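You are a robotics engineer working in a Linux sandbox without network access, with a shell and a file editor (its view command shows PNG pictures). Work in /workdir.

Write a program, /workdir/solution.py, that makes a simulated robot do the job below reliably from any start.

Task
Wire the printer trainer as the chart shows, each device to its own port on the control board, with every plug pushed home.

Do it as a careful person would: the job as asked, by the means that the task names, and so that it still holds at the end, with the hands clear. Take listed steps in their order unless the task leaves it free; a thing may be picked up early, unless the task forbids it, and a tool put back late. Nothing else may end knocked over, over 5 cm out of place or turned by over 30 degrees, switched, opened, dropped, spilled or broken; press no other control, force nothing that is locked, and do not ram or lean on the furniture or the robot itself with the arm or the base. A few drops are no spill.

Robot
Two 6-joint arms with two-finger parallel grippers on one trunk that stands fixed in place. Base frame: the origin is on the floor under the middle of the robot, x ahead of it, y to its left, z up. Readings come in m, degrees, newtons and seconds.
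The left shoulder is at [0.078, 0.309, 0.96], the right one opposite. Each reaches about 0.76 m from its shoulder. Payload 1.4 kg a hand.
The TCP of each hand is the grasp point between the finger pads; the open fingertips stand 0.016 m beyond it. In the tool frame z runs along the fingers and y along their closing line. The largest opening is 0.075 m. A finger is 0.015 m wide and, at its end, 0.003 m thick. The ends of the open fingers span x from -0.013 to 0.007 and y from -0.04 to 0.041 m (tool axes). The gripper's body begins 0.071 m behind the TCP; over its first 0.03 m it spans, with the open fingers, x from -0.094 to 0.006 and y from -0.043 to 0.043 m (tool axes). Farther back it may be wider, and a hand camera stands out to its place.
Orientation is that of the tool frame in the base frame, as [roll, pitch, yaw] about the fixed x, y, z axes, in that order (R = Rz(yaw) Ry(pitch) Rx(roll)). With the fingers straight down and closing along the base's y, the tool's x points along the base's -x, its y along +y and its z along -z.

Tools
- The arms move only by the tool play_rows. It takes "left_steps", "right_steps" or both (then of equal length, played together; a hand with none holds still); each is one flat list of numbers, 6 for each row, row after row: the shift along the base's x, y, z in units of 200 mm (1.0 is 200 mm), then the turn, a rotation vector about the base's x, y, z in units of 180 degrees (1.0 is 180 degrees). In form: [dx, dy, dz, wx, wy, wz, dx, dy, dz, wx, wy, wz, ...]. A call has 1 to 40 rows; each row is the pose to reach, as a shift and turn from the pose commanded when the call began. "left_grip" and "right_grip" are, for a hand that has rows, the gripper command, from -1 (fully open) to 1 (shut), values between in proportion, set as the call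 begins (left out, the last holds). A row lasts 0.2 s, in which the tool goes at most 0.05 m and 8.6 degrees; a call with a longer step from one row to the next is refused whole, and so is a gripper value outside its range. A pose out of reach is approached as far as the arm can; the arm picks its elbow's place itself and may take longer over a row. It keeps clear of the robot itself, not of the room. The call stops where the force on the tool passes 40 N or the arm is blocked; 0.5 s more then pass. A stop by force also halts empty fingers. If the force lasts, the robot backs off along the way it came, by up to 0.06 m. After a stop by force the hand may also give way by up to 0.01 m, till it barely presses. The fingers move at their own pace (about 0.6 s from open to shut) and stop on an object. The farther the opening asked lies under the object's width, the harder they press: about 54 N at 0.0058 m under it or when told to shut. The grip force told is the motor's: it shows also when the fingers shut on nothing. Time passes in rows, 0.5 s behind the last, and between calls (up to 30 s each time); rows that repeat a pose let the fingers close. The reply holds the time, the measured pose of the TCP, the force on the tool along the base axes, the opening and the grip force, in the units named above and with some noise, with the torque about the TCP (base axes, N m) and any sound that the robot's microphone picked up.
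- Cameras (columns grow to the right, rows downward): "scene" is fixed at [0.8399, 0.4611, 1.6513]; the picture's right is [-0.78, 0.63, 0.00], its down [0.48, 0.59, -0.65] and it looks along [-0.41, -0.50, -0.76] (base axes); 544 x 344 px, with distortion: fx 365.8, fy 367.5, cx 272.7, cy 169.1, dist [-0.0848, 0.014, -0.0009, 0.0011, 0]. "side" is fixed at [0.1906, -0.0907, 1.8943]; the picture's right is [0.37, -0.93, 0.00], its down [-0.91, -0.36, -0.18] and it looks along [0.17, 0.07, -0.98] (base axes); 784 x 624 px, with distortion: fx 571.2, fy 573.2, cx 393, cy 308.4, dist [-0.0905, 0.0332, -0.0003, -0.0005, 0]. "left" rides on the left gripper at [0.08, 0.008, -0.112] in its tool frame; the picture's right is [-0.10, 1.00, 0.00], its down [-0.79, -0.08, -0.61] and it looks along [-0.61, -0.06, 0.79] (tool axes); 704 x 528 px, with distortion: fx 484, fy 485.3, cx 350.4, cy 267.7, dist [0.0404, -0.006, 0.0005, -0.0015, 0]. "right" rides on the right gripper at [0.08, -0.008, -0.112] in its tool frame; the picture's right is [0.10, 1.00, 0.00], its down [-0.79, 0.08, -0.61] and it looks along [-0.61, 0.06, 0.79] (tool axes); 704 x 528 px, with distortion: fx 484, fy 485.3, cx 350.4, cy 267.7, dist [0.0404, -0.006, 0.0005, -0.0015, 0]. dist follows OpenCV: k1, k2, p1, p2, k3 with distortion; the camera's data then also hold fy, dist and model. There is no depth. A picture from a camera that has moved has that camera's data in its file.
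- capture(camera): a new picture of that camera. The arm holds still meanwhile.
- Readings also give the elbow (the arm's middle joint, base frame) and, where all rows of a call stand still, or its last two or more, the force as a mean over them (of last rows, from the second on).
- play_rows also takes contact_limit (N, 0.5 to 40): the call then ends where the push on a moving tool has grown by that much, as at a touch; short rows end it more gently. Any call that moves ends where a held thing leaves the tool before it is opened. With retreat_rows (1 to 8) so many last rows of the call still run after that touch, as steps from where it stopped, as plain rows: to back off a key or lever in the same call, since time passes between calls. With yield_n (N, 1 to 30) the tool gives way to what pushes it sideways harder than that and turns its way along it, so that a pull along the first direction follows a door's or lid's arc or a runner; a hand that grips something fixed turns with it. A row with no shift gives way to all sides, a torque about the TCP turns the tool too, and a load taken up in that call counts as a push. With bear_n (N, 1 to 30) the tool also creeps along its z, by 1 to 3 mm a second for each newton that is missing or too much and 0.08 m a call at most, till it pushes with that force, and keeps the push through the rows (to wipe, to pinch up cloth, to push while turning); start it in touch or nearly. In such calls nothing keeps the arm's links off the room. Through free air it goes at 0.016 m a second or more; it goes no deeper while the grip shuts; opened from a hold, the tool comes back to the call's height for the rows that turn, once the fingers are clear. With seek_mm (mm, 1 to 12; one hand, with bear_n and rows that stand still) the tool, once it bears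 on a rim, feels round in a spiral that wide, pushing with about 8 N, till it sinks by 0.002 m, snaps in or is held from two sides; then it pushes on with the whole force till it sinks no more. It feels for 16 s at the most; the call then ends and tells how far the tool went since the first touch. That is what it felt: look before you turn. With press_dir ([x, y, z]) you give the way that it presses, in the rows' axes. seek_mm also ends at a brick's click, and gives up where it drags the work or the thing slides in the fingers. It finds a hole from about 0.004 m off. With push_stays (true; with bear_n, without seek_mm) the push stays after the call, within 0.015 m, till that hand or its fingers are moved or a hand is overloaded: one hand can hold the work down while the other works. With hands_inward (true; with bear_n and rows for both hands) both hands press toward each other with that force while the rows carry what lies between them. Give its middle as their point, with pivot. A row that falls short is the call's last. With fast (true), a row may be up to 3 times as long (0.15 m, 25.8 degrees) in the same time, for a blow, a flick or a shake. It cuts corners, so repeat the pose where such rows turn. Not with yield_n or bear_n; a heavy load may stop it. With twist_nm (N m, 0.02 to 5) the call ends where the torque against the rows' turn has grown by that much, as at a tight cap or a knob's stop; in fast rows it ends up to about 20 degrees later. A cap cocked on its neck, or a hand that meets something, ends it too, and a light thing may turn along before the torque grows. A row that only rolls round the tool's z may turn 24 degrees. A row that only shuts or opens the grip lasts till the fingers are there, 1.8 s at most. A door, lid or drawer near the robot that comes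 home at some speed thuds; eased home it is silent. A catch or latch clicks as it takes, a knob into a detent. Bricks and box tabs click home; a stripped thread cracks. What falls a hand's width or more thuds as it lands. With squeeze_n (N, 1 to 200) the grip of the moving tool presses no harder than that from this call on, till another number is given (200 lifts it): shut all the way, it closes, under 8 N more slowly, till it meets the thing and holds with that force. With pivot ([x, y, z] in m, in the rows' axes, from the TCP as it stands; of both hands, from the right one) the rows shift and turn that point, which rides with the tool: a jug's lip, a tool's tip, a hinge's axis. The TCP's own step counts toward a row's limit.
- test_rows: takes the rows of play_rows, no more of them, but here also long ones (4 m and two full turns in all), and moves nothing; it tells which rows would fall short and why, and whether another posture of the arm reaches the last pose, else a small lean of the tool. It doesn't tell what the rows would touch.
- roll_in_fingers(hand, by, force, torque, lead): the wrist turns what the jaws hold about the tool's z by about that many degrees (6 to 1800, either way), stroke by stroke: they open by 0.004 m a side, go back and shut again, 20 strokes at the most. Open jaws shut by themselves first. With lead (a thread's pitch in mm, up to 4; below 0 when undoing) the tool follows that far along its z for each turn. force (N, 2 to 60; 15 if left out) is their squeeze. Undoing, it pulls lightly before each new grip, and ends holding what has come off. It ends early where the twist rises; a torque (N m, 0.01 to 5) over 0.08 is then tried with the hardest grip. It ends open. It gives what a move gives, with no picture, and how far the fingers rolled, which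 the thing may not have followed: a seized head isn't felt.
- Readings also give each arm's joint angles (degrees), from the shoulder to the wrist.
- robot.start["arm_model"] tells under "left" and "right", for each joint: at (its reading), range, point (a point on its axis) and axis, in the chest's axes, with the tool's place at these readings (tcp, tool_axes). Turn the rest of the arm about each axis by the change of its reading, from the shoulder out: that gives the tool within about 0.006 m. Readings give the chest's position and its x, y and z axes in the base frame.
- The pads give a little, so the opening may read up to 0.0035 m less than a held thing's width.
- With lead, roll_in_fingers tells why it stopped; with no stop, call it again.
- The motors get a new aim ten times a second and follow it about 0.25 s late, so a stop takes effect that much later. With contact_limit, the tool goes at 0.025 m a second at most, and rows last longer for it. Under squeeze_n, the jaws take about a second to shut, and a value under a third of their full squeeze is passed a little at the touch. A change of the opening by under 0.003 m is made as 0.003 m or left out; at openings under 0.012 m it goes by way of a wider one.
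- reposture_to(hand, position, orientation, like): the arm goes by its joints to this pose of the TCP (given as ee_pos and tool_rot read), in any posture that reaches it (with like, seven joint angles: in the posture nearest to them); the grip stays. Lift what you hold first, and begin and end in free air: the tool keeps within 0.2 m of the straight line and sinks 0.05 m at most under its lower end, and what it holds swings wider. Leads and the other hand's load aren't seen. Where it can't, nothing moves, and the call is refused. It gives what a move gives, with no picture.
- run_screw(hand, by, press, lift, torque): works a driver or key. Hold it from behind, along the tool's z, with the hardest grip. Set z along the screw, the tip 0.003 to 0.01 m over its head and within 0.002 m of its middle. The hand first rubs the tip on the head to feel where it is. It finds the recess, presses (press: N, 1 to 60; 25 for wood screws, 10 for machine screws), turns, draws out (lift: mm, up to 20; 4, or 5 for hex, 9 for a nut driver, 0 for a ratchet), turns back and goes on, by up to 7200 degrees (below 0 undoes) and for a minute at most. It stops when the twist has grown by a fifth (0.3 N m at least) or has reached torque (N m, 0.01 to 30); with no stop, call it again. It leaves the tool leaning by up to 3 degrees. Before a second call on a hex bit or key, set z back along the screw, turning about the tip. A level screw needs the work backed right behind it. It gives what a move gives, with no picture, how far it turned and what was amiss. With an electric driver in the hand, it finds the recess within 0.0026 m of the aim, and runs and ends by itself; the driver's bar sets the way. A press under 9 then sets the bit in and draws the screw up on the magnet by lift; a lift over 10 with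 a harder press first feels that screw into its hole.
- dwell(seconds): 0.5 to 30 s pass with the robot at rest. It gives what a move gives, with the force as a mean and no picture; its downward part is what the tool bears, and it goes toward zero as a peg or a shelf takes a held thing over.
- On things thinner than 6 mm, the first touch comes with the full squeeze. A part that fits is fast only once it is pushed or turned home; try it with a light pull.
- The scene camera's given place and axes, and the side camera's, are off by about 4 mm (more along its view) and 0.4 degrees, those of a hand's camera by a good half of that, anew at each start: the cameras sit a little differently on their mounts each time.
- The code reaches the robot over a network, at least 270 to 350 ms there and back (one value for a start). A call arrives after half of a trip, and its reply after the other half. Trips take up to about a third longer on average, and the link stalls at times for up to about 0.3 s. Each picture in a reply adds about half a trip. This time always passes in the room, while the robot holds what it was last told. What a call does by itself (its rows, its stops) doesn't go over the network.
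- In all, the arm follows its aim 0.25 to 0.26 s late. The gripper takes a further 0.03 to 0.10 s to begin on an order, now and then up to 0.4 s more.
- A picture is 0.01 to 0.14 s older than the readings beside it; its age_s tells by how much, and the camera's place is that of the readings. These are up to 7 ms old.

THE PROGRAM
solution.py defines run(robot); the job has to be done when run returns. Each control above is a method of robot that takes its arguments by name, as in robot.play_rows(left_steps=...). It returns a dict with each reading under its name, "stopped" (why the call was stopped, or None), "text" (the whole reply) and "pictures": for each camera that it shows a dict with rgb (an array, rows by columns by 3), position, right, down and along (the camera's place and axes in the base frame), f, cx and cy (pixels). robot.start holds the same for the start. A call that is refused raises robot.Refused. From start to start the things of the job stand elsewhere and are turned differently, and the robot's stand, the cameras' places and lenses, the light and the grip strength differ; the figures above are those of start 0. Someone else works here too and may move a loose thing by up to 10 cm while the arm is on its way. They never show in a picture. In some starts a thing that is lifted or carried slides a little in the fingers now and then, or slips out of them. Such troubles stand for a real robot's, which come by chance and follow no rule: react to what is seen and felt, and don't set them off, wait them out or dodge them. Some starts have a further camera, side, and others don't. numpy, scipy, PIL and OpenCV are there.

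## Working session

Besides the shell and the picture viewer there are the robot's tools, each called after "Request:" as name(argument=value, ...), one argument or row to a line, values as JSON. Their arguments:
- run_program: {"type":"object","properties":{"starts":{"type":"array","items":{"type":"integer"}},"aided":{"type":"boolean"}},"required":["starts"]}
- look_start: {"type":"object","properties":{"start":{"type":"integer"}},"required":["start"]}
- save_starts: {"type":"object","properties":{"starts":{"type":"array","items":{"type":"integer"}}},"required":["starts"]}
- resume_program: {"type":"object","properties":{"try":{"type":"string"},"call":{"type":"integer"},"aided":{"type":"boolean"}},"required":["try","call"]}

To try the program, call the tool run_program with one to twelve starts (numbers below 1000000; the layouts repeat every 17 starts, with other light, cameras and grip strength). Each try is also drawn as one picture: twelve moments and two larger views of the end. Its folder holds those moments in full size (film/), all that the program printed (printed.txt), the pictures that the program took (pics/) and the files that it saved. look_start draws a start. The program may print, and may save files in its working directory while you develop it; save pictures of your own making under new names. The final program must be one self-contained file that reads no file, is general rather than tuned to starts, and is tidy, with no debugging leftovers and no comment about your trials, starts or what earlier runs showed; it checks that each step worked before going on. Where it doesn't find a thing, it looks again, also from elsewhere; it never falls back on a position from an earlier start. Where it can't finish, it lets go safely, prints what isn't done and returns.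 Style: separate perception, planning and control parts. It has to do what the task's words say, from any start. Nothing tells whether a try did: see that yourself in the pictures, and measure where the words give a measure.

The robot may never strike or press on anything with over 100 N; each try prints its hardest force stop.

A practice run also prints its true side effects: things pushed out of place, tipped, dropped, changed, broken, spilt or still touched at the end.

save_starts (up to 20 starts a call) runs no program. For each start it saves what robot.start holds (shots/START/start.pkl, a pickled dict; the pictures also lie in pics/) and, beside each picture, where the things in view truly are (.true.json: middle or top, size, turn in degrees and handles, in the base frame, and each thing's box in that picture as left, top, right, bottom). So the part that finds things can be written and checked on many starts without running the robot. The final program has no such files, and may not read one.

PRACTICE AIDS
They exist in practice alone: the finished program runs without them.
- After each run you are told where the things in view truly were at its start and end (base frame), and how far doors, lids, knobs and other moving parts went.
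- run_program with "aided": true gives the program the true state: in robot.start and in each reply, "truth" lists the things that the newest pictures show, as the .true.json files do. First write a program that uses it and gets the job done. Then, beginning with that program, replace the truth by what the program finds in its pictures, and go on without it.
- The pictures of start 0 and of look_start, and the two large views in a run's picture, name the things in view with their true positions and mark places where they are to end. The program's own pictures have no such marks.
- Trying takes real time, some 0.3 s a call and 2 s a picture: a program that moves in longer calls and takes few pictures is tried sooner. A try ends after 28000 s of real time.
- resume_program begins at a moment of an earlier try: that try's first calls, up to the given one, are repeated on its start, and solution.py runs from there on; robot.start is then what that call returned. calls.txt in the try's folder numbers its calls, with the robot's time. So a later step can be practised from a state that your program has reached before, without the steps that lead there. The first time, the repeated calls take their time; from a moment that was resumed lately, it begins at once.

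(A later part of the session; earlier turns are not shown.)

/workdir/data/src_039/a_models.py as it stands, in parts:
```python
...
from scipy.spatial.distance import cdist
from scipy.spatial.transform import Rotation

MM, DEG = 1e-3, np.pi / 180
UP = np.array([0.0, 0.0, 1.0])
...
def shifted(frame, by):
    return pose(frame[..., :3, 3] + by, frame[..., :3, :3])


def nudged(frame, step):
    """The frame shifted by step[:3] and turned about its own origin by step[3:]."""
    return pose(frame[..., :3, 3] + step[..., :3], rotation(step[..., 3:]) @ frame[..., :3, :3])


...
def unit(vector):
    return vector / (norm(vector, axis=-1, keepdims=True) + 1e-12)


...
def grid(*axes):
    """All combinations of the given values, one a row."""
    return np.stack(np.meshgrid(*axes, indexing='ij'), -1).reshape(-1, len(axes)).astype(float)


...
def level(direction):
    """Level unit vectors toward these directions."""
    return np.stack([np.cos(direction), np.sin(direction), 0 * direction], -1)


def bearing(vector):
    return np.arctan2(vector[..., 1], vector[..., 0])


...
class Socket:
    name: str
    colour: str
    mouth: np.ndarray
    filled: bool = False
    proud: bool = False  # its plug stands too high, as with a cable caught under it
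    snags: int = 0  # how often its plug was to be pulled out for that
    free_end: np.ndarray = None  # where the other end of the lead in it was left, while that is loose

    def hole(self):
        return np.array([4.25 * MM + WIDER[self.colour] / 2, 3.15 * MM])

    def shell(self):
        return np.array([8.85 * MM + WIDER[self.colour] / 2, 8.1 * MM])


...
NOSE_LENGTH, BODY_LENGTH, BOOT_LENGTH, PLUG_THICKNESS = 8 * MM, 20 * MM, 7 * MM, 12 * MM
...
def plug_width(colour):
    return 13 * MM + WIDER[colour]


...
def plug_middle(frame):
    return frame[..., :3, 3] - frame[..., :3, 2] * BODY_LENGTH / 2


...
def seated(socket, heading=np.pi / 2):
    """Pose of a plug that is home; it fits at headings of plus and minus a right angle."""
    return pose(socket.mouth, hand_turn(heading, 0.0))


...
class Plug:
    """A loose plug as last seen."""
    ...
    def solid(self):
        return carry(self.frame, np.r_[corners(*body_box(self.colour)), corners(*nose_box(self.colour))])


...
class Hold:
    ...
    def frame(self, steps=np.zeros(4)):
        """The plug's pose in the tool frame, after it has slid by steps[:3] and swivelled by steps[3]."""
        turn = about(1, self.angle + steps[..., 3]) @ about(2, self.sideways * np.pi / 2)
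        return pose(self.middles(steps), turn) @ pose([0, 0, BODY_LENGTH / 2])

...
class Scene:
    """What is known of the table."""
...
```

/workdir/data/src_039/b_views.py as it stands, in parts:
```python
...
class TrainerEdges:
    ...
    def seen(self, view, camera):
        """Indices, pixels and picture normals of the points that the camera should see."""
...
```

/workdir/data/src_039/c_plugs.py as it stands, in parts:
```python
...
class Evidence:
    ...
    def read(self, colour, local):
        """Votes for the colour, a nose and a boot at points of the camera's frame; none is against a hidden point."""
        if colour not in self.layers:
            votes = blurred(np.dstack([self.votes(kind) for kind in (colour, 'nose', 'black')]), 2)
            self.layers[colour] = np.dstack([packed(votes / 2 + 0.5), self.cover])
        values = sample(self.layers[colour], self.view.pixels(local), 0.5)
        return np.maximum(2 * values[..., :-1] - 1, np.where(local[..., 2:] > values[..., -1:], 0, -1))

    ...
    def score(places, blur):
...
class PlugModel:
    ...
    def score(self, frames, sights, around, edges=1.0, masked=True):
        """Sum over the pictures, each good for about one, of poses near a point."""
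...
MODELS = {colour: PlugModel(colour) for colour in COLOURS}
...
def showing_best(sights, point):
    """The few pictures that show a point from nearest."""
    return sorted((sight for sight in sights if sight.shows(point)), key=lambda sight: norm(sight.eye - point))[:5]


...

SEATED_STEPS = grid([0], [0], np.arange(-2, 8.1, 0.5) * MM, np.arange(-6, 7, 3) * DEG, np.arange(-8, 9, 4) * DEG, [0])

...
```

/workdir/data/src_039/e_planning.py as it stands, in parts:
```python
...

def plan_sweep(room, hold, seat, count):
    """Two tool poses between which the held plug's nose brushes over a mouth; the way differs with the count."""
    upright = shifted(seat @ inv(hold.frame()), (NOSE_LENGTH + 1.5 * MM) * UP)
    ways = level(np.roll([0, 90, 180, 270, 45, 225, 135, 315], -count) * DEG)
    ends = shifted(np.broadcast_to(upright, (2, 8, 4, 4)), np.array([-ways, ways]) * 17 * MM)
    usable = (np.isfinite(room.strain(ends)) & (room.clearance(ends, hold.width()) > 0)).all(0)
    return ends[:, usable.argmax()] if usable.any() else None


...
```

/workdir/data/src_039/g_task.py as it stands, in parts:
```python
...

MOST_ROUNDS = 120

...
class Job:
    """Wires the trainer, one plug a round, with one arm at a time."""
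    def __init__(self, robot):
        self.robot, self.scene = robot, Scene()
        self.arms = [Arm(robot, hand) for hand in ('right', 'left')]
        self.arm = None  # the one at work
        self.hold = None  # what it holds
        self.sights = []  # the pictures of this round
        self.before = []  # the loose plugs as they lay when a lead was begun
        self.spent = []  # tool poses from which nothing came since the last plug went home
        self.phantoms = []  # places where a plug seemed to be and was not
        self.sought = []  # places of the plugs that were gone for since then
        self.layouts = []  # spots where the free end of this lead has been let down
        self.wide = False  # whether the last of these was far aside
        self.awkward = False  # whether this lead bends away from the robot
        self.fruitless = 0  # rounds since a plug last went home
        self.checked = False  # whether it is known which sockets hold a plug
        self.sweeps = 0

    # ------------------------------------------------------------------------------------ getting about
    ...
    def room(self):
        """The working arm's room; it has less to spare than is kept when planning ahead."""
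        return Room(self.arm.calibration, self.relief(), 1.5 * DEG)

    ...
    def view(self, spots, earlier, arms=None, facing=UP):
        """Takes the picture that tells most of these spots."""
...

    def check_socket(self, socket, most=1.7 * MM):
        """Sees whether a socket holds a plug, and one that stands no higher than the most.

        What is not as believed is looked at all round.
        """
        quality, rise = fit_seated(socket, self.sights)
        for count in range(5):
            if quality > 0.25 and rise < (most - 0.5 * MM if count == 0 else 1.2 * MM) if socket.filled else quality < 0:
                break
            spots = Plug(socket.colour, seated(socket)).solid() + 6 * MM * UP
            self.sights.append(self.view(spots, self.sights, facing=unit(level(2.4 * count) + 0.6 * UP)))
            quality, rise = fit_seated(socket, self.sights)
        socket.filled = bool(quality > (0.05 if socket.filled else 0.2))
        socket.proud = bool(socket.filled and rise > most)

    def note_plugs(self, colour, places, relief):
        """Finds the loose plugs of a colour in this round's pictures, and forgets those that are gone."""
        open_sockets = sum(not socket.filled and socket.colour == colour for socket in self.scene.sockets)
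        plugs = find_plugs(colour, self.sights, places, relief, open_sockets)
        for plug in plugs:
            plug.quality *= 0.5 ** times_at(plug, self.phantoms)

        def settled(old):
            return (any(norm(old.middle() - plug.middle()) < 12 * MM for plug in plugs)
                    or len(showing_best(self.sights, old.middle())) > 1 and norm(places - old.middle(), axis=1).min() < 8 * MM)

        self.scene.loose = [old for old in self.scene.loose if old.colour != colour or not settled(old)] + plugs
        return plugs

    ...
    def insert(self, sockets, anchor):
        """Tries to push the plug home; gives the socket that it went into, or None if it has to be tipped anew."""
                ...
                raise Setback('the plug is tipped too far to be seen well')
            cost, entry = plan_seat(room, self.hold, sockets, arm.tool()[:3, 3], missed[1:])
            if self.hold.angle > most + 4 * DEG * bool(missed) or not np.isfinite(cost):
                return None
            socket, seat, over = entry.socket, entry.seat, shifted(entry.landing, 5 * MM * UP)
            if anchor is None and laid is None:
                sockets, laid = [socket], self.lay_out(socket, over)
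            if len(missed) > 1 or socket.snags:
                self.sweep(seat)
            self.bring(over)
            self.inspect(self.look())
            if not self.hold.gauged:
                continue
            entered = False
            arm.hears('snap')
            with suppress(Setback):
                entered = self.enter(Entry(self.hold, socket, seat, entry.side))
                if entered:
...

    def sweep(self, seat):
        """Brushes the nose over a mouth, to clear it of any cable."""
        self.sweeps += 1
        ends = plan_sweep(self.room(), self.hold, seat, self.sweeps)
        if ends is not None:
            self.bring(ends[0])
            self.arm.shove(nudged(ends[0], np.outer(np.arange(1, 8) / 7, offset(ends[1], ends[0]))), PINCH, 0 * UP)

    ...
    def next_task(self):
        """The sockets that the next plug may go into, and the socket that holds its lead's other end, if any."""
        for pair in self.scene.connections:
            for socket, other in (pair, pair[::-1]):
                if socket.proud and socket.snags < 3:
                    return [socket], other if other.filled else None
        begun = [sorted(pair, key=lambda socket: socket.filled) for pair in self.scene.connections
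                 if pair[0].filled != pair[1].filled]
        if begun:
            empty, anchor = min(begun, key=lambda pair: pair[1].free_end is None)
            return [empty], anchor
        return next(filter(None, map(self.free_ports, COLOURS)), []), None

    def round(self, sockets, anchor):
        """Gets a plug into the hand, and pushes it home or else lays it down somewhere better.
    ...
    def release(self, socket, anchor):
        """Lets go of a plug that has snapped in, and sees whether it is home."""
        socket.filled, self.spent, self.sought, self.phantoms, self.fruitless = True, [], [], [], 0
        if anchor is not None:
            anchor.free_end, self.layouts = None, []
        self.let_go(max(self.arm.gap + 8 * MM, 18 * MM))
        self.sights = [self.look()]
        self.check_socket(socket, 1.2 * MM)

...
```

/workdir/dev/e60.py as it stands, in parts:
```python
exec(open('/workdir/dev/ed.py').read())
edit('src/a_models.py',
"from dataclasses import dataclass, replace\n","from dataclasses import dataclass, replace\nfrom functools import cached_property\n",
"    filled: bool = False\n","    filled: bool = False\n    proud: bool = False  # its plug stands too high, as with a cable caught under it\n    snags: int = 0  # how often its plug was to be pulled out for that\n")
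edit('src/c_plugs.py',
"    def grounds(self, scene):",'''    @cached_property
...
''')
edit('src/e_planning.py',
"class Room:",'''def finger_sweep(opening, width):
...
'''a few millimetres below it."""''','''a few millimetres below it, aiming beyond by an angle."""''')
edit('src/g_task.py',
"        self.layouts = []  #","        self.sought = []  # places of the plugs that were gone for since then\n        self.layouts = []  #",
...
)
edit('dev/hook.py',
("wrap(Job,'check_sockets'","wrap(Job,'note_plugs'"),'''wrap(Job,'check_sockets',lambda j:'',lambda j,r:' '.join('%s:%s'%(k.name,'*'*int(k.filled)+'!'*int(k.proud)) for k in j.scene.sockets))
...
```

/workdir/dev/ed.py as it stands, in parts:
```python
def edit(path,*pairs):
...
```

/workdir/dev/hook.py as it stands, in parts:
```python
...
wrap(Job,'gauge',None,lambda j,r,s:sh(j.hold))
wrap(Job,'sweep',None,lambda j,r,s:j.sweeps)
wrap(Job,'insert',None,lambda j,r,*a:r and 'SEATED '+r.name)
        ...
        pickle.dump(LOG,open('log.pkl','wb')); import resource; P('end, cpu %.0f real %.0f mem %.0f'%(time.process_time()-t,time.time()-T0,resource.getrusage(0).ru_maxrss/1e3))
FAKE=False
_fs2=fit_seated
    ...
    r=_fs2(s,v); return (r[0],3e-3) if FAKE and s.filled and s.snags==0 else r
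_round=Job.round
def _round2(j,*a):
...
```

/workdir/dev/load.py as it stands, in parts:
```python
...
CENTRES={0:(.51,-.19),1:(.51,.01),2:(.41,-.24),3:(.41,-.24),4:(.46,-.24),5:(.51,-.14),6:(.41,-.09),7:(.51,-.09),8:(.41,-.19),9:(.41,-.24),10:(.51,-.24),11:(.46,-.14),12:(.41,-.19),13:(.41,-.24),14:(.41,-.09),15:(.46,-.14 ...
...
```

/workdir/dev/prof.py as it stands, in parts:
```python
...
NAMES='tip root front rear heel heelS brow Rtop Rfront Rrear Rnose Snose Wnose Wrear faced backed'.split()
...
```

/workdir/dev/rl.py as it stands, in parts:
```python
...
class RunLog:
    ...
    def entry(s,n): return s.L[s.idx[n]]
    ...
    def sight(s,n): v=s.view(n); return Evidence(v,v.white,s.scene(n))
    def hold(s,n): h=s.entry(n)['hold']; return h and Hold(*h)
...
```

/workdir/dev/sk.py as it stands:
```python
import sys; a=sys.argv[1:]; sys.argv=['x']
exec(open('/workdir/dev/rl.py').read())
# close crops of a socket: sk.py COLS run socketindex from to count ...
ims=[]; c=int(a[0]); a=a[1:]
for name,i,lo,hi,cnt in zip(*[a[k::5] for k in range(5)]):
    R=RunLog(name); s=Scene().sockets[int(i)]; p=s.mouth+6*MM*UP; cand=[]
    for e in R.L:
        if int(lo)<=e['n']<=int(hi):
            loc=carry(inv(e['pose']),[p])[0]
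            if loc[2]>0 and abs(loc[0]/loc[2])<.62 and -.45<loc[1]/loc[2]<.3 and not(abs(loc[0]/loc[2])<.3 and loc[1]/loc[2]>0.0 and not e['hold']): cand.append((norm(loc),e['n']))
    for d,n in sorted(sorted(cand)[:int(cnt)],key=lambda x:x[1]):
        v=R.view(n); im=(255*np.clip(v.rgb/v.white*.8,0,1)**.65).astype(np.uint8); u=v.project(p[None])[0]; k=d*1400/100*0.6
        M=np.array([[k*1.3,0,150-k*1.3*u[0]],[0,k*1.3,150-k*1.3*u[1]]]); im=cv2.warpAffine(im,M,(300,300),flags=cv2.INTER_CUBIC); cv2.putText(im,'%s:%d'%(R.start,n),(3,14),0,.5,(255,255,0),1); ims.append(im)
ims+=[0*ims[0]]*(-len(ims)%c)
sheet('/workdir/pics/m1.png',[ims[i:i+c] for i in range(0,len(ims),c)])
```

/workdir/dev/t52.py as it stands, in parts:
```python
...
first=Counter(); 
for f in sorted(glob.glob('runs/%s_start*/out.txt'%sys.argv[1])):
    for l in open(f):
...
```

```bash
cd /workdir && python3 dev/sk.py 6 040_68 11 1010 1030 6 040_68 11 1060 1310 6 040_70 13 1630 1650 6 040_72 13 1060 1120 6 
```

```text
(no output)
```

View /workdir/pics/m1.png

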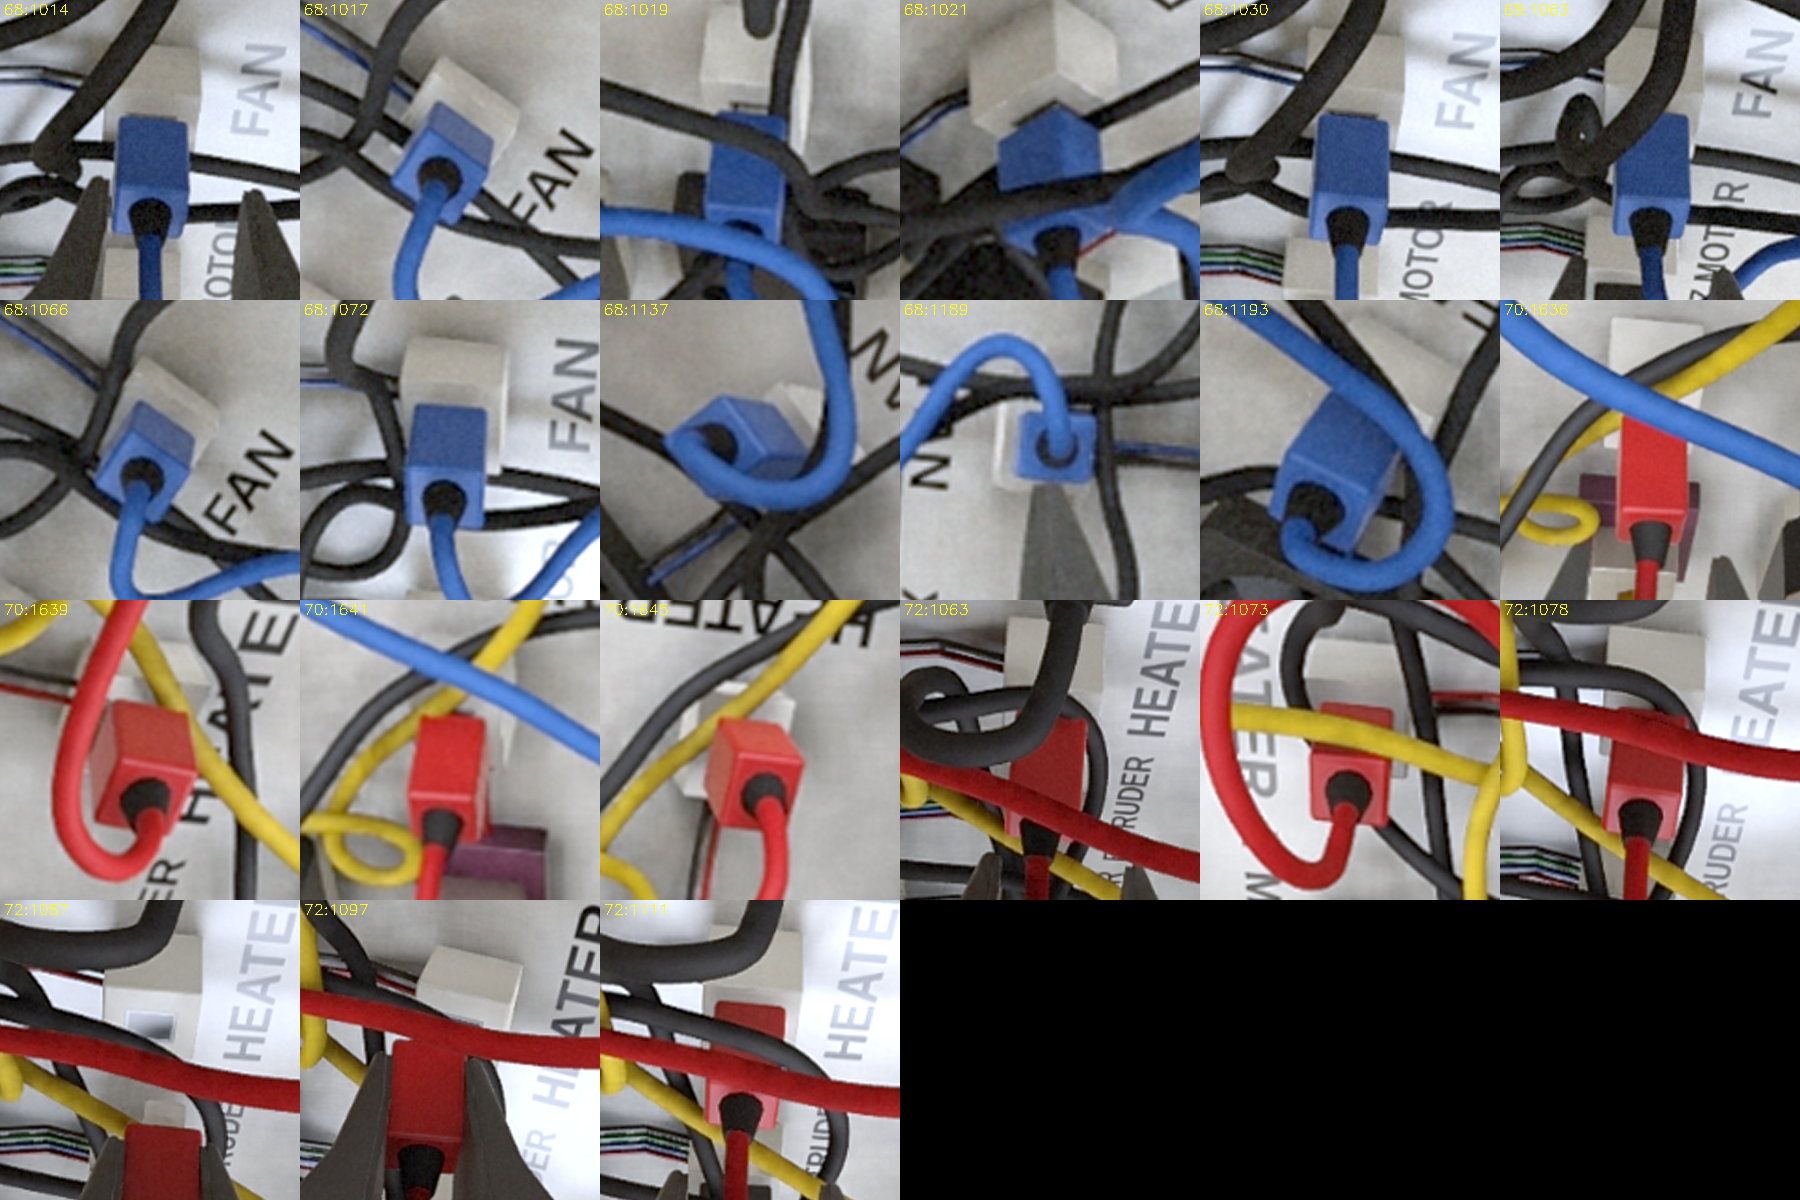

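```bash
cd /workdir && python3 - <<'E'
import sys; sys.path.insert(0,'dev')
from ed import edit
edit('src/c_plugs.py',('SEATED_STEPS = grid',None),'''SEATED_STEPS = grid([0], [0], np.r_[np.arange(-2, 5, 0.5), 5, 6, 7, 8] * MM,
                    np.arange(-12, 13, 3) * DEG, np.arange(-16, 17, 4) * DEG, [0])


def fit_seated(socket, sights):
    """How well the pictures show a plug in a socket (below 0: it is empty).

    Also gives the widest gap between the plug's shoulder and the socket, and the direction of that side.
    """
    frames, middle = nudged(seated(socket), SEATED_STEPS), plug_middle(seated(socket))
    showing = [sight.unbiased for sight in showing_best(sights, middle)]
    if not showing:
        return 0.1, 0.0, 0.0
    qualities, outlines = (MODELS[socket.colour].score(frames, showing, middle, edges) / len(showing) for edges in (1, 4))
    rises, tilts = SEATED_STEPS[:, 2], SEATED_STEPS[:, 3:]
    lifts = abs(tilts) @ [plug_width(socket.colour) / 2, PLUG_THICKNESS / 2, 0]
    leaning, sunken = (norm(tilts, axis=1) / (3.5 * DEG)) ** 2, np.maximum(lifts - rises - 0.5 * MM, 0) / MM
    weights = softmax((outlines - 0.002 * leaning - 0.01 * sunken) / 0.004)
    return (qualities - 0.004 * leaning).max(), weights @ (rises + lifts), bearing(np.cross(UP, weights @ tilts))
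''')
edit('src/a_models.py',"from scipy.spatial.transform import Rotation\n","from scipy.spatial.transform import Rotation\nfrom scipy.special import softmax\n",
"""    snags: int = 0  # how often its plug was to be pulled out for that
""","""    raised: float = 0.0  # direction of the side where it does
    snags: int = 0  # how often its plug was to be pulled out for that
    sweeps: int = 0  # how often its mouth has been brushed since
""")
edit('src/e_planning.py',('def plan_sweep','    ends = shifted(np.broadcast_to(upright'),'''def plan_sweep(room, hold, socket, seat):
    """Two tool poses between which the held plug's nose brushes over a mouth; the way differs each time."""
    upright = shifted(seat @ inv(hold.frame()), (NOSE_LENGTH + 1.5 * MM) * UP)
    ways = level(socket.raised + np.roll([0, 180, 90, 270, 45, 225, 135, 315], -socket.sweeps) * DEG)
''')
edit('src/g_task.py',"        self.sweeps = 0\n","",
('    def check_socket(self','    def note_plugs'),'''    def check_socket(self, socket, most=2.2 * MM):
        """Sees whether a socket holds a plug, and one with no wider gap under its shoulder than the most.

        What is not as believed is looked at all round.
        """
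        quality, gap, side = fit_seated(socket, self.sights)
        for count in range(5):
            if quality > 0.25 and gap < (1.1 + 0.15 * count) * MM if socket.filled else quality < 0:
                break
            spots = Plug(socket.colour, seated(socket)).solid() + 6 * MM * UP
            self.sights.append(self.view(spots, self.sights, facing=unit(level(2.4 * count) + 0.6 * UP)))
            quality, gap, side = fit_seated(socket, self.sights)
        socket.filled = bool(quality > (0.05 if socket.filled else 0.2))
        socket.proud = bool(socket.filled and gap > most)
        if socket.proud and not socket.snags:
            socket.raised, socket.sweeps = side, 0

''',
"                self.sweep(seat)\n","                self.sweep(socket, seat)\n",
('    def sweep(self','        if ends is not None'),'''    def sweep(self, socket, seat):
        """Brushes the nose over a mouth, to clear it of any cable."""
        ends = plan_sweep(self.room(), self.hold, socket, seat)
        socket.sweeps += 1
''',
"self.check_socket(socket, 1.2 * MM)","self.check_socket(socket, 1.9 * MM)",
"socket.proud and socket.snags < 3","socket.proud and socket.snags < 4")
edit('dev/hook.py',"lambda j,r,s:j.sweeps)","lambda j,r,s,*a:'%d raised %.0f'%(s.sweeps,s.raised/DEG))",
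("FAKE=False","_round=Job.round"),"")
E
cat > dev/t58.py <<'E'
import sys; a=sys.argv[1:]; sys.argv=['x']
exec(open('/workdir/dev/rl.py').read())
S=Scene().sockets
for name,ns in (('040_69',(2169,2158,2165,2171,2162)),('040_74',(1263,1272,1268,1270,1274,1280,1282)),('040_77',(808,798,821,812,815)),('040_70',(1636,1639,1641,1645))):
    R=RunLog(name); sights=[R.sight(n) for n in ns]; t=time.process_time()
    print(name,' '.join('%s%s:%.2f/%.1f/%.0f'%(s.name,'*'*int(f),*(np.array(fit_seated(s,sights))*[1,1e3,1/DEG])) for s,f in zip(S,R.entry(ns[-1])['filled'])),time.process_time()-t)
E
python3 dev/t58.py
```

```text
040_69 port X*:0.45/4.4/-0 X MOTOR*:0.44/0.8/-0 port Y*:0.56/0.1/-90 Y MOTOR*:0.36/-0.5/-90 port Z*:0.66/1.4/-37 Z MOTOR*:0.77/0.3/-54 port E*:0.50/-0.5/90 EXTRUDER*:0.47/1.9/-90 port STOP*:0.43/-0.2/-90 END STOP*:0.63/1.0/0 port FAN*:0.50/-0.4/-91 FAN*:0.61/0.4/90 port HEAT:0.37/1.6/-94 HEATER:-0.27/9.2/154 6.178289707999999
040_74 port X*:0.61/0.0/-1 X MOTOR*:0.55/-0.7/90 port Y*:0.55/-0.0/90 Y MOTOR*:0.51/0.7/63 port Z*:0.58/2.7/159 Z MOTOR*:0.67/-0.6/-138 port E*:0.74/-0.5/90 EXTRUDER*:0.37/-0.5/0 port STOP*:0.40/0.7/-90 END STOP*:0.59/0.5/0 port FAN*:-0.25/7.4/-114 FAN:-0.22/4.1/45 port HEAT:-0.15/5.6/-90 HEATER:-0.32/2.6/3 6.5984955979999995
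040_77 port X*:0.57/0.7/-180 X MOTOR:-0.14/6.0/-139 port Y:-0.19/7.5/82 Y MOTOR:-0.29/4.4/-90 port Z:-0.18/6.0/20 Z MOTOR*:-0.17/7.2/-1 port E*:0.71/-0.0/155 EXTRUDER*:0.77/0.3/-86 port STOP:-0.32/8.2/-16 END STOP:-0.35/9.4/-136 port FAN:-0.27/4.2/-56 FAN:-0.26/6.1/116 port HEAT:-0.31/5.8/-90 HEATER:-0.28/5.1/-127 5.332718448000001
040_70 port X*:0.83/0.5/0 X MOTOR*:0.61/-0.2/-180 port Y*:0.65/-0.0/-116 Y MOTOR*:0.51/-0.6/-180 port Z*:0.66/-0.1/180 Z MOTOR*:0.79/0.6/134 port E*:0.66/0.9/-90 EXTRUDER*:0.50/-0.6/-180 port STOP*:0.42/1.0/-179 END STOP*:0.42/1.2/-160 port FAN*:0.66/1.3/155 FAN*:0.70/0.9/90 port HEAT*:0.59/0.5/90 HEATER*:0.45/2.9/-166 3.6924155489999997
```

```bash
cd /workdir && ls runs/040_start77 | head; python3 - <<'E'
import pickle
L=pickle.load(open('runs/040_start77/log.pkl','rb'))
for t in L[-1]['truth'][:5]: print(t)
E
grep -h "mates ->" runs/040_start*/out.txt | grep -v "\[\])" | grep -v "(\[\]" | sed 's/.*mates -> //' | tr '\n' ' ' | cut -c1-3500
```

```text
calls.txt
film
film.png
log.pkl
out.txt
pics
printed.txt
solution.py
{'name': 'black lead', 'centre': [0.406, -0.228, 0.785], 'corners': [[0.362, -0.248, 0.821], [0.432, -0.241, 0.798], [0.414, -0.196, 0.754], [0.354, -0.24, 0.799]], 'top_z': 0.821}
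{'name': 'black plug', 'centre': [0.433, -0.24, 0.778], 'size': [0.017, 0.012, 0.035], 'yaw': 179.0, 'tilt': 1, 'foot_top_z': [0.76, 0.795]}
{'name': 'black plug', 'centre': [0.354, -0.24, 0.784], 'size': [0.017, 0.012, 0.035], 'yaw': 2.0, 'tilt': 1, 'foot_top_z': [0.766, 0.801]}
{'name': 'black lead', 'centre': [0.423, -0.155, 0.785], 'corners': [[0.439, -0.207, 0.765], [0.459, -0.073, 0.809], [0.448, -0.067, 0.812], [0.354, -0.2, 0.799]], 'top_z': 0.813}
{'name': 'black plug', 'centre': [0.354, -0.2, 0.784], 'size': [0.017, 0.012, 0.035], 'yaw': 1.0, 'tilt': 1, 'foot_top_z': [0.766, 0.801]}
([8.1, -9.0, -9.0], [0]) ([6.0, -8.5, -7.3], [0]) ([6.0, -2.0], [0]) ([6.0, -10.2, -10.6, -6.0], [0]) ([6.0, -6.0], [0]) ([11.6, -5.7, -5.5], [0]) ([6.0, -7.4, -5.4], [0]) ([9.8], [0]) ([14.0], [0]) ([7.5], [0]) ([4.7, -6.5, -8.3], [0]) ([7.5], [0]) ([9.1, -3.8], [0]) ([6.0, -9.3, -9.0], [0]) ([10.6, -10.2, -10.3], [0]) ([11.7, -10.2, -10.3, 0.0], [0]) ([5.2], [0]) ([6.0], [0]) ([9.4, -11.0, -11.0], [0]) ([6.0, 0.4], [0]) ([4.9], [0]) ([4.2], [0]) ([7.5, -6.0, -6.0], [0]) ([4.0], [0]) ([7.5], [0]) ([7.0], [0]) ([11.3], [0]) ([12.4, -4.5], [0]) ([7.9], [0]) ([6.0, -6.0, -5.5], [0]) ([11.9], [0]) ([-7.9, 6.7, -1.5], [1]) ([9.7], [0]) ([6.0, -4.7, -0.9], [0]) ([9.8, -7.0, -5.5], [0]) ([6.0], [0]) ([10.8], [0]) ([14.0, -5.3], [0]) ([5.1], [0]) ([8.6, -4.2, -3.6], [0]) ([11.2], [0]) ([6.0, -10.8, -11.0], [0]) ([8.3, -4.8], [0]) ([6.0], [0]) ([5.1, -3.4, -4.5], [0]) ([13.9], [0]) ([6.0], [0]) ([6.7], [0]) ([5.8], [0]) ([-4.1, 11.9, -4.4], [1]) ([6.0, -5.4, -4.6, -5.5, -5.5], [0]) ([6.0, -10.5, -10.4], [0]) ([6.0], [0]) ([6.0], [0]) ([6.0], [0]) ([6.0, -4.9], [0]) ([6.0, -4.9], [0]) ([6.0], [0]) ([6.0], [0]) ([6.0], [0]) ([6.0], [0]) ([6.0, -5.7], [0]) ([6.0, -5.7], [0]) ([4.9], [0]) ([6.5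], [0]) ([6.0], [0]) ([6.0], [0]) ([9.1], [0]) ([2.7], [0]) ([6.9, 0.3, -0.7], [0]) ([11.5, 2.0], [0]) ([5.2], [0]) ([6.0, -4.0], [0]) ([6.0, 0.0, -6.0], [0]) ([5.4], [0]) ([5.4], [0]) ([5.8, -11.0, -1.8], [0]) ([9.3], [0]) ([6.0], [0]) ([-3.8, 14.0, -4.2], [1]) ([12.5], [0]) ([-6.4, 5.6, -8.6], [1]) ([9.4, -4.6], [0]) ([6.0], [0]) ([11.3], [0]) ([6.0], [0]) 
```

```bash
cd /workdir && cat > dev/t59.py <<'E'
import sys,re; a=sys.argv[1:]; sys.argv=['x']
exec(open('/workdir/dev/rl.py').read())
S=Scene().sockets; NAMES=[s.name for s in S]
def groups(R,e):
    B=np.r_[CENTRES[R.start%17],.74]; G=[]
    for t in e['truth'] or []:
        if 'lead' in t['name']: G.append([])
        elif 'plug' in t['name'] and G: G[-1].append(np.array(t['centre'])-B)
    return G
def where(p):
    d=[norm(p-s.mouth-9.5*MM*UP) for s in S]; return int(np.argmin(d)) if min(d)<.007 else None
tot=0
for run in a:
  for f in sorted(glob.glob('runs/%s_start*/out.txt'%run)):
    name=f.split('/')[1].replace('_start','_'); R=RunLog(name); seen={}
    for e in R.L:
        for g in groups(R,e):
            if len(g)==2:
                w=[where(p) for p in g]
                if None not in w and all(e['filled'][i] for i in w): seen.setdefault(tuple(sorted(w)),[]).append(e['n'])
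    bad={(NAMES[i],NAMES[j]):(v[0],v[-1],len(v)) for (i,j),v in seen.items() if i//2!=j//2}
    tot+=sum(i//2==j//2 and i<8 for i,j in seen)
    if bad: print(name,bad)
print(tot)
E
python3 dev/t59.py 034 036 038 040
```

```text
121
```

```bash
cd /workdir && python3 - <<'E'
import sys; sys.path.insert(0,'dev')
from ed import edit
edit('src/g_task.py',"MOST_ROUNDS = 120","MOST_ROUNDS = 90",
"""        self.check_socket(socket, 1.9 * MM)
""","""        self.check_socket(socket, 1.9 * MM)
        print(f'The plug in {socket.name} is {"home" if socket.filled and not socket.proud else "not home"}.')
""")
E
cat src/*.py > /tmp/all.py; python3 - <<'E'
import ast,re,collections
s=open('/tmp/all.py').read(); t=ast.parse(s)
loads=collections.Counter()
for n in ast.walk(t):
    if isinstance(n,ast.Name) and isinstance(n.ctx,ast.Load): loads[n.id]+=1
    if isinstance(n,ast.Attribute) and isinstance(n.ctx,ast.Load): loads[n.attr]+=1
for n in ast.walk(t):
    if isinstance(n,(ast.FunctionDef,ast.ClassDef)) and not loads[n.name] and not n.name.startswith('__'): print('unused def',n.name)
    if isinstance(n,ast.Attribute) and isinstance(n.ctx,ast.Store) and not loads[n.attr]: print('unused attr',n.attr,n.lineno)
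    if isinstance(n,ast.Name) and isinstance(n.ctx,ast.Store) and not loads[n.id] and n.id!='_': print('unused name',n.id,n.lineno)
    if isinstance(n,ast.alias) and not loads[(n.asname or n.name)]: print('unused import',n.name)
    if isinstance(n,ast.FunctionDef):
        l={x.id for x in ast.walk(n) if isinstance(x,ast.Name) and isinstance(x.ctx,ast.Load)}
        for x in n.args.args:
            if x.arg not in l and x.arg!='self': print('unused arg',n.name,x.arg)
        for x in ast.walk(n):
            if isinstance(x,ast.Name) and isinstance(x.ctx,ast.Store) and x.id not in l and x.id!='_': print('unused local',n.name,x.id)
E
sed -n 108,300p src/a_models.py
```

```text
unused def run
    return np.clip((value - zero) / (one - zero), 0, 1)


# ---------------------------------------------------------------------------------------- trainer

TABLE_HEIGHT = 0.74
TABLE = np.array([[-220, -570, -30], [420, 570, 0]]) * MM
PLATE = np.array([[-135, -200, 0], [135, 200, 12]]) * MM
BOARD = np.array([[-125.1, -150, 12], [-35.05, 150, 22.1]]) * MM
MOTOR = np.array([[60, -21, 12], [102.5, 21, 47]]) * MM  # behind a socket at y = 0
SWITCH = np.array([[71, -177, 12], [83, -153, 26]]) * MM  # of the end stop
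PORTS = ['X', 'Y', 'Z', 'E', 'STOP', 'FAN', 'HEAT']
DEVICES = ['Z MOTOR', 'FAN', 'X MOTOR', 'EXTRUDER', 'HEATER', 'Y MOTOR', 'END STOP']
CHART = [('X', 'X MOTOR', 'black'), ('Y', 'Y MOTOR', 'black'), ('Z', 'Z MOTOR', 'black'),
         ('E', 'EXTRUDER', 'black'), ('STOP', 'END STOP', 'yellow'), ('FAN', 'FAN', 'blue'),
         ('HEAT', 'HEATER', 'red')]
WIDER = {'black': 4.05 * MM, 'yellow': 0, 'blue': 0, 'red': 0}  # four pins against two


@dataclass(eq=False)
class Socket:
    name: str
    colour: str
    mouth: np.ndarray
    filled: bool = False
    proud: bool = False  # its plug stands too high, as with a cable caught under it
    raised: float = 0.0  # direction of the side where it does
    snags: int = 0  # how often its plug was to be pulled out for that
    sweeps: int = 0  # how often its mouth has been brushed since
    free_end: np.ndarray = None  # where the other end of the lead in it was left, while that is loose

    def hole(self):
        return np.array([4.25 * MM + WIDER[self.colour] / 2, 3.15 * MM])

    def shell(self):
        return np.array([8.85 * MM + WIDER[self.colour] / 2, 8.1 * MM])


def make_connections():
    """The (port, device socket) pair of each line of the chart."""
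    return [(Socket('port ' + port, colour, np.array([-56.1, 120 - 40 * PORTS.index(port), 34.75]) * MM),
             Socket(device, colour, np.array([22.95, 165 - 55 * DEVICES.index(device), 28.8]) * MM))
            for port, device, colour in CHART]


def fixtures(sockets):
    """The trainer's solid parts: (box, the colour of lead that it could be taken for)."""
    def part(near, far, y, half, top, colour=None):
        return np.array([[near, y - half, 12], [far, y + half, top]]) * MM, colour

    parts = [(PLATE, None), (BOARD, None)]
    for socket in sockets:
        (x, y, top), (long, short) = socket.mouth / MM, socket.shell() / MM
        parts.append(part(x - long, x + long, y, short, top))
        if socket.name.startswith('port'):
            parts.append(part(-108, -92, y, 8, 31 if socket.colour == 'black' else 25, 'black'))
        elif socket.colour == 'black':
            parts += [(MOTOR + [0, y * MM, 0], 'black'), part(75, 87, y, 6, 62)]
        else:
            parts += {'blue': [part(61, 102, y, 20, 23, 'black')], 'red': [part(61, 90, y, 15, 34, 'black')],
                      'yellow': [part(61, 86, y, 16, 14, 'red'), (SWITCH, 'black')]}[socket.colour]
    return parts


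# ---------------------------------------------------------------------------------------- leads
# A plug's frame lies in the front face of its body: z along the nose, y along its width.

NOSE_LENGTH, BODY_LENGTH, BOOT_LENGTH, PLUG_THICKNESS = 8 * MM, 20 * MM, 7 * MM, 12 * MM
CABLE_LENGTH, CABLE_RADIUS = 0.33, 2 * MM
BOOT_BOX = np.array([[-3, -3, -27], [3, 3, -20]]) * MM
STUB_BOX = np.array([[-4, -4, -42], [4, 4, -27]]) * MM  # the cable, where a touch would lever the plug out
COLOURS = list(WIDER)


def plug_width(colour):
    return 13 * MM + WIDER[colour]


def body_box(colour):
    half = np.array([PLUG_THICKNESS, plug_width(colour)]) / 2
    return np.array([[*-half, -BODY_LENGTH], [*half, 0]])


def nose_box(colour):
    half = np.array([6 * MM, 8 * MM + WIDER[colour]]) / 2
    return np.array([[*-half, 0], [*half, NOSE_LENGTH]])


def plug_turn(direction, dip=0.0, roll=0.0):
    """Axes of a plug whose nose points toward the direction, and down by the dip."""
    return about(2, direction) @ about(1, np.pi / 2 + np.asarray(dip)) @ about(2, np.pi + np.asarray(roll))


def plug_middle(frame):
    return frame[..., :3, 3] - frame[..., :3, 2] * BODY_LENGTH / 2


def plug_tail(frame):
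    return frame[..., :3, 3] - frame[..., :3, 2] * (BODY_LENGTH + BOOT_LENGTH)


def seated(socket, heading=np.pi / 2):
    """Pose of a plug that is home; it fits at headings of plus and minus a right angle."""
    return pose(socket.mouth, hand_turn(heading, 0.0))


# ---------------------------------------------------------------------------------------- chart
# The chart is a tent card.  Its frame lies in the middle of its lower edge: y to the left, z up the face.

CHART_SIZE, CHART_SLOPE = np.array([420, 300]) * MM, 60 * DEG
CHART_BARS, CHART_BAR_ENDS = {'red': 30 * MM, 'blue': 63 * MM, 'yellow': 96 * MM}, np.array([-65, 117]) * MM
BEHIND_TRAINER = np.array([[170, -330, 0], [450, 300, 270]]) * MM  # kept out of until the chart is found


def chart_frame(place):
    """Frames for places (..., 3): x, y and yaw."""
    return pose(place * [1, 1, 0], about(2, place[..., 2]) @ about(1, np.pi / 2 - CHART_SLOPE))


def chart_slices(frame, count=20):
    """Level slices through the tent, each given by its corners."""
    half, length = CHART_SIZE[0] / 2 + 8 * MM, CHART_SIZE[1]
    back = unit(frame[:3, 2] * [1, 1, 0]) * length * np.cos(CHART_SLOPE)
    steps = np.linspace(0, length, count + 1)
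    faces = [carry(frame, grid([0], [-half, half], steps[i:i + 2])) for i in range(count)]
    return [np.r_[face, face + back] for face in faces]


# ---------------------------------------------------------------------------------------- scene

@dataclass(eq=False)
class Plug:
    """A loose plug as last seen."""
    colour: str
    frame: np.ndarray
    quality: float = 0.0
    bend: float = 0.0  # its lead bends back on the right of the nose (1) or on the left (-1), where that matters

    def middle(self):
        return plug_middle(self.frame)

    def solid(self):
        return carry(self.frame, np.r_[corners(*body_box(self.colour)), corners(*nose_box(self.colour))])


@dataclass
class Hold:
    """A plug in the fingers: the middle of its body in the tool frame, and its angle from the fingers.

    The angle is positive with the nose toward the camera's side.
    """
    colour: str
    middle: np.ndarray
    angle: float
    sideways: bool = False  # held by its wide faces
    gauged: bool = False  # its distance from the camera is known well
    bend: float = 0.0  # the side of the tool's y on which its lead bends back, where that matters

    def middles(self, steps):
        return SWIVEL + about(1, steps[..., 3]) @ (self.middle - SWIVEL) + steps[..., :3]

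    def frame(self, steps=np.zeros(4)):
        """The plug's pose in the tool frame, after it has slid by steps[:3] and swivelled by steps[3]."""
        turn = about(1, self.angle + steps[..., 3]) @ about(2, self.sideways * np.pi / 2)
        return pose(self.middles(steps), turn) @ pose([0, 0, BODY_LENGTH / 2])

    def moved(self, step):
        return replace(self, middle=self.middles(step), angle=self.angle + step[3], gauged=False)

    def turned(self, angle):
        return self.moved(np.array([0, 0, 0, angle - self.angle]))

    def tip(self):
        return carry(self.frame(), [[0, 0, NOSE_LENGTH]])[0]

    def lip(self, angle):
        """The middle of the nose's last edge on the camera's side, with the plug swivelled to these angles."""
        corner = np.array([nose_box(self.colour)[1, int(self.sideways)], 0, BODY_LENGTH / 2 + NOSE_LENGTH])
        return self.middles(np.multiply.outer(angle - self.angle, [0, 0, 0, 1])) + about(1, angle) @ corner

    def width(self):
        return PLUG_THICKNESS if self.sideways else plug_width(self.colour)


class Scene:
    """What is known of the table."""

    def __init__(self):
        self.connections = make_connections()
        self.sockets = [socket for pair in self.connections for socket in pair]
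        self.chart = None
        self.loose = []
```

```bash
cd /workdir && cat src/*.py > solution.py && python3 -c "import solution; print(solution.MOST_ROUNDS)" && rm -rf data/src_041 && cp -r src data/src_041 && wc solution.py && grep -n "open(\|pickle\|truth" solution.py
```

```text
90
  2768  18653 148602 solution.py
```

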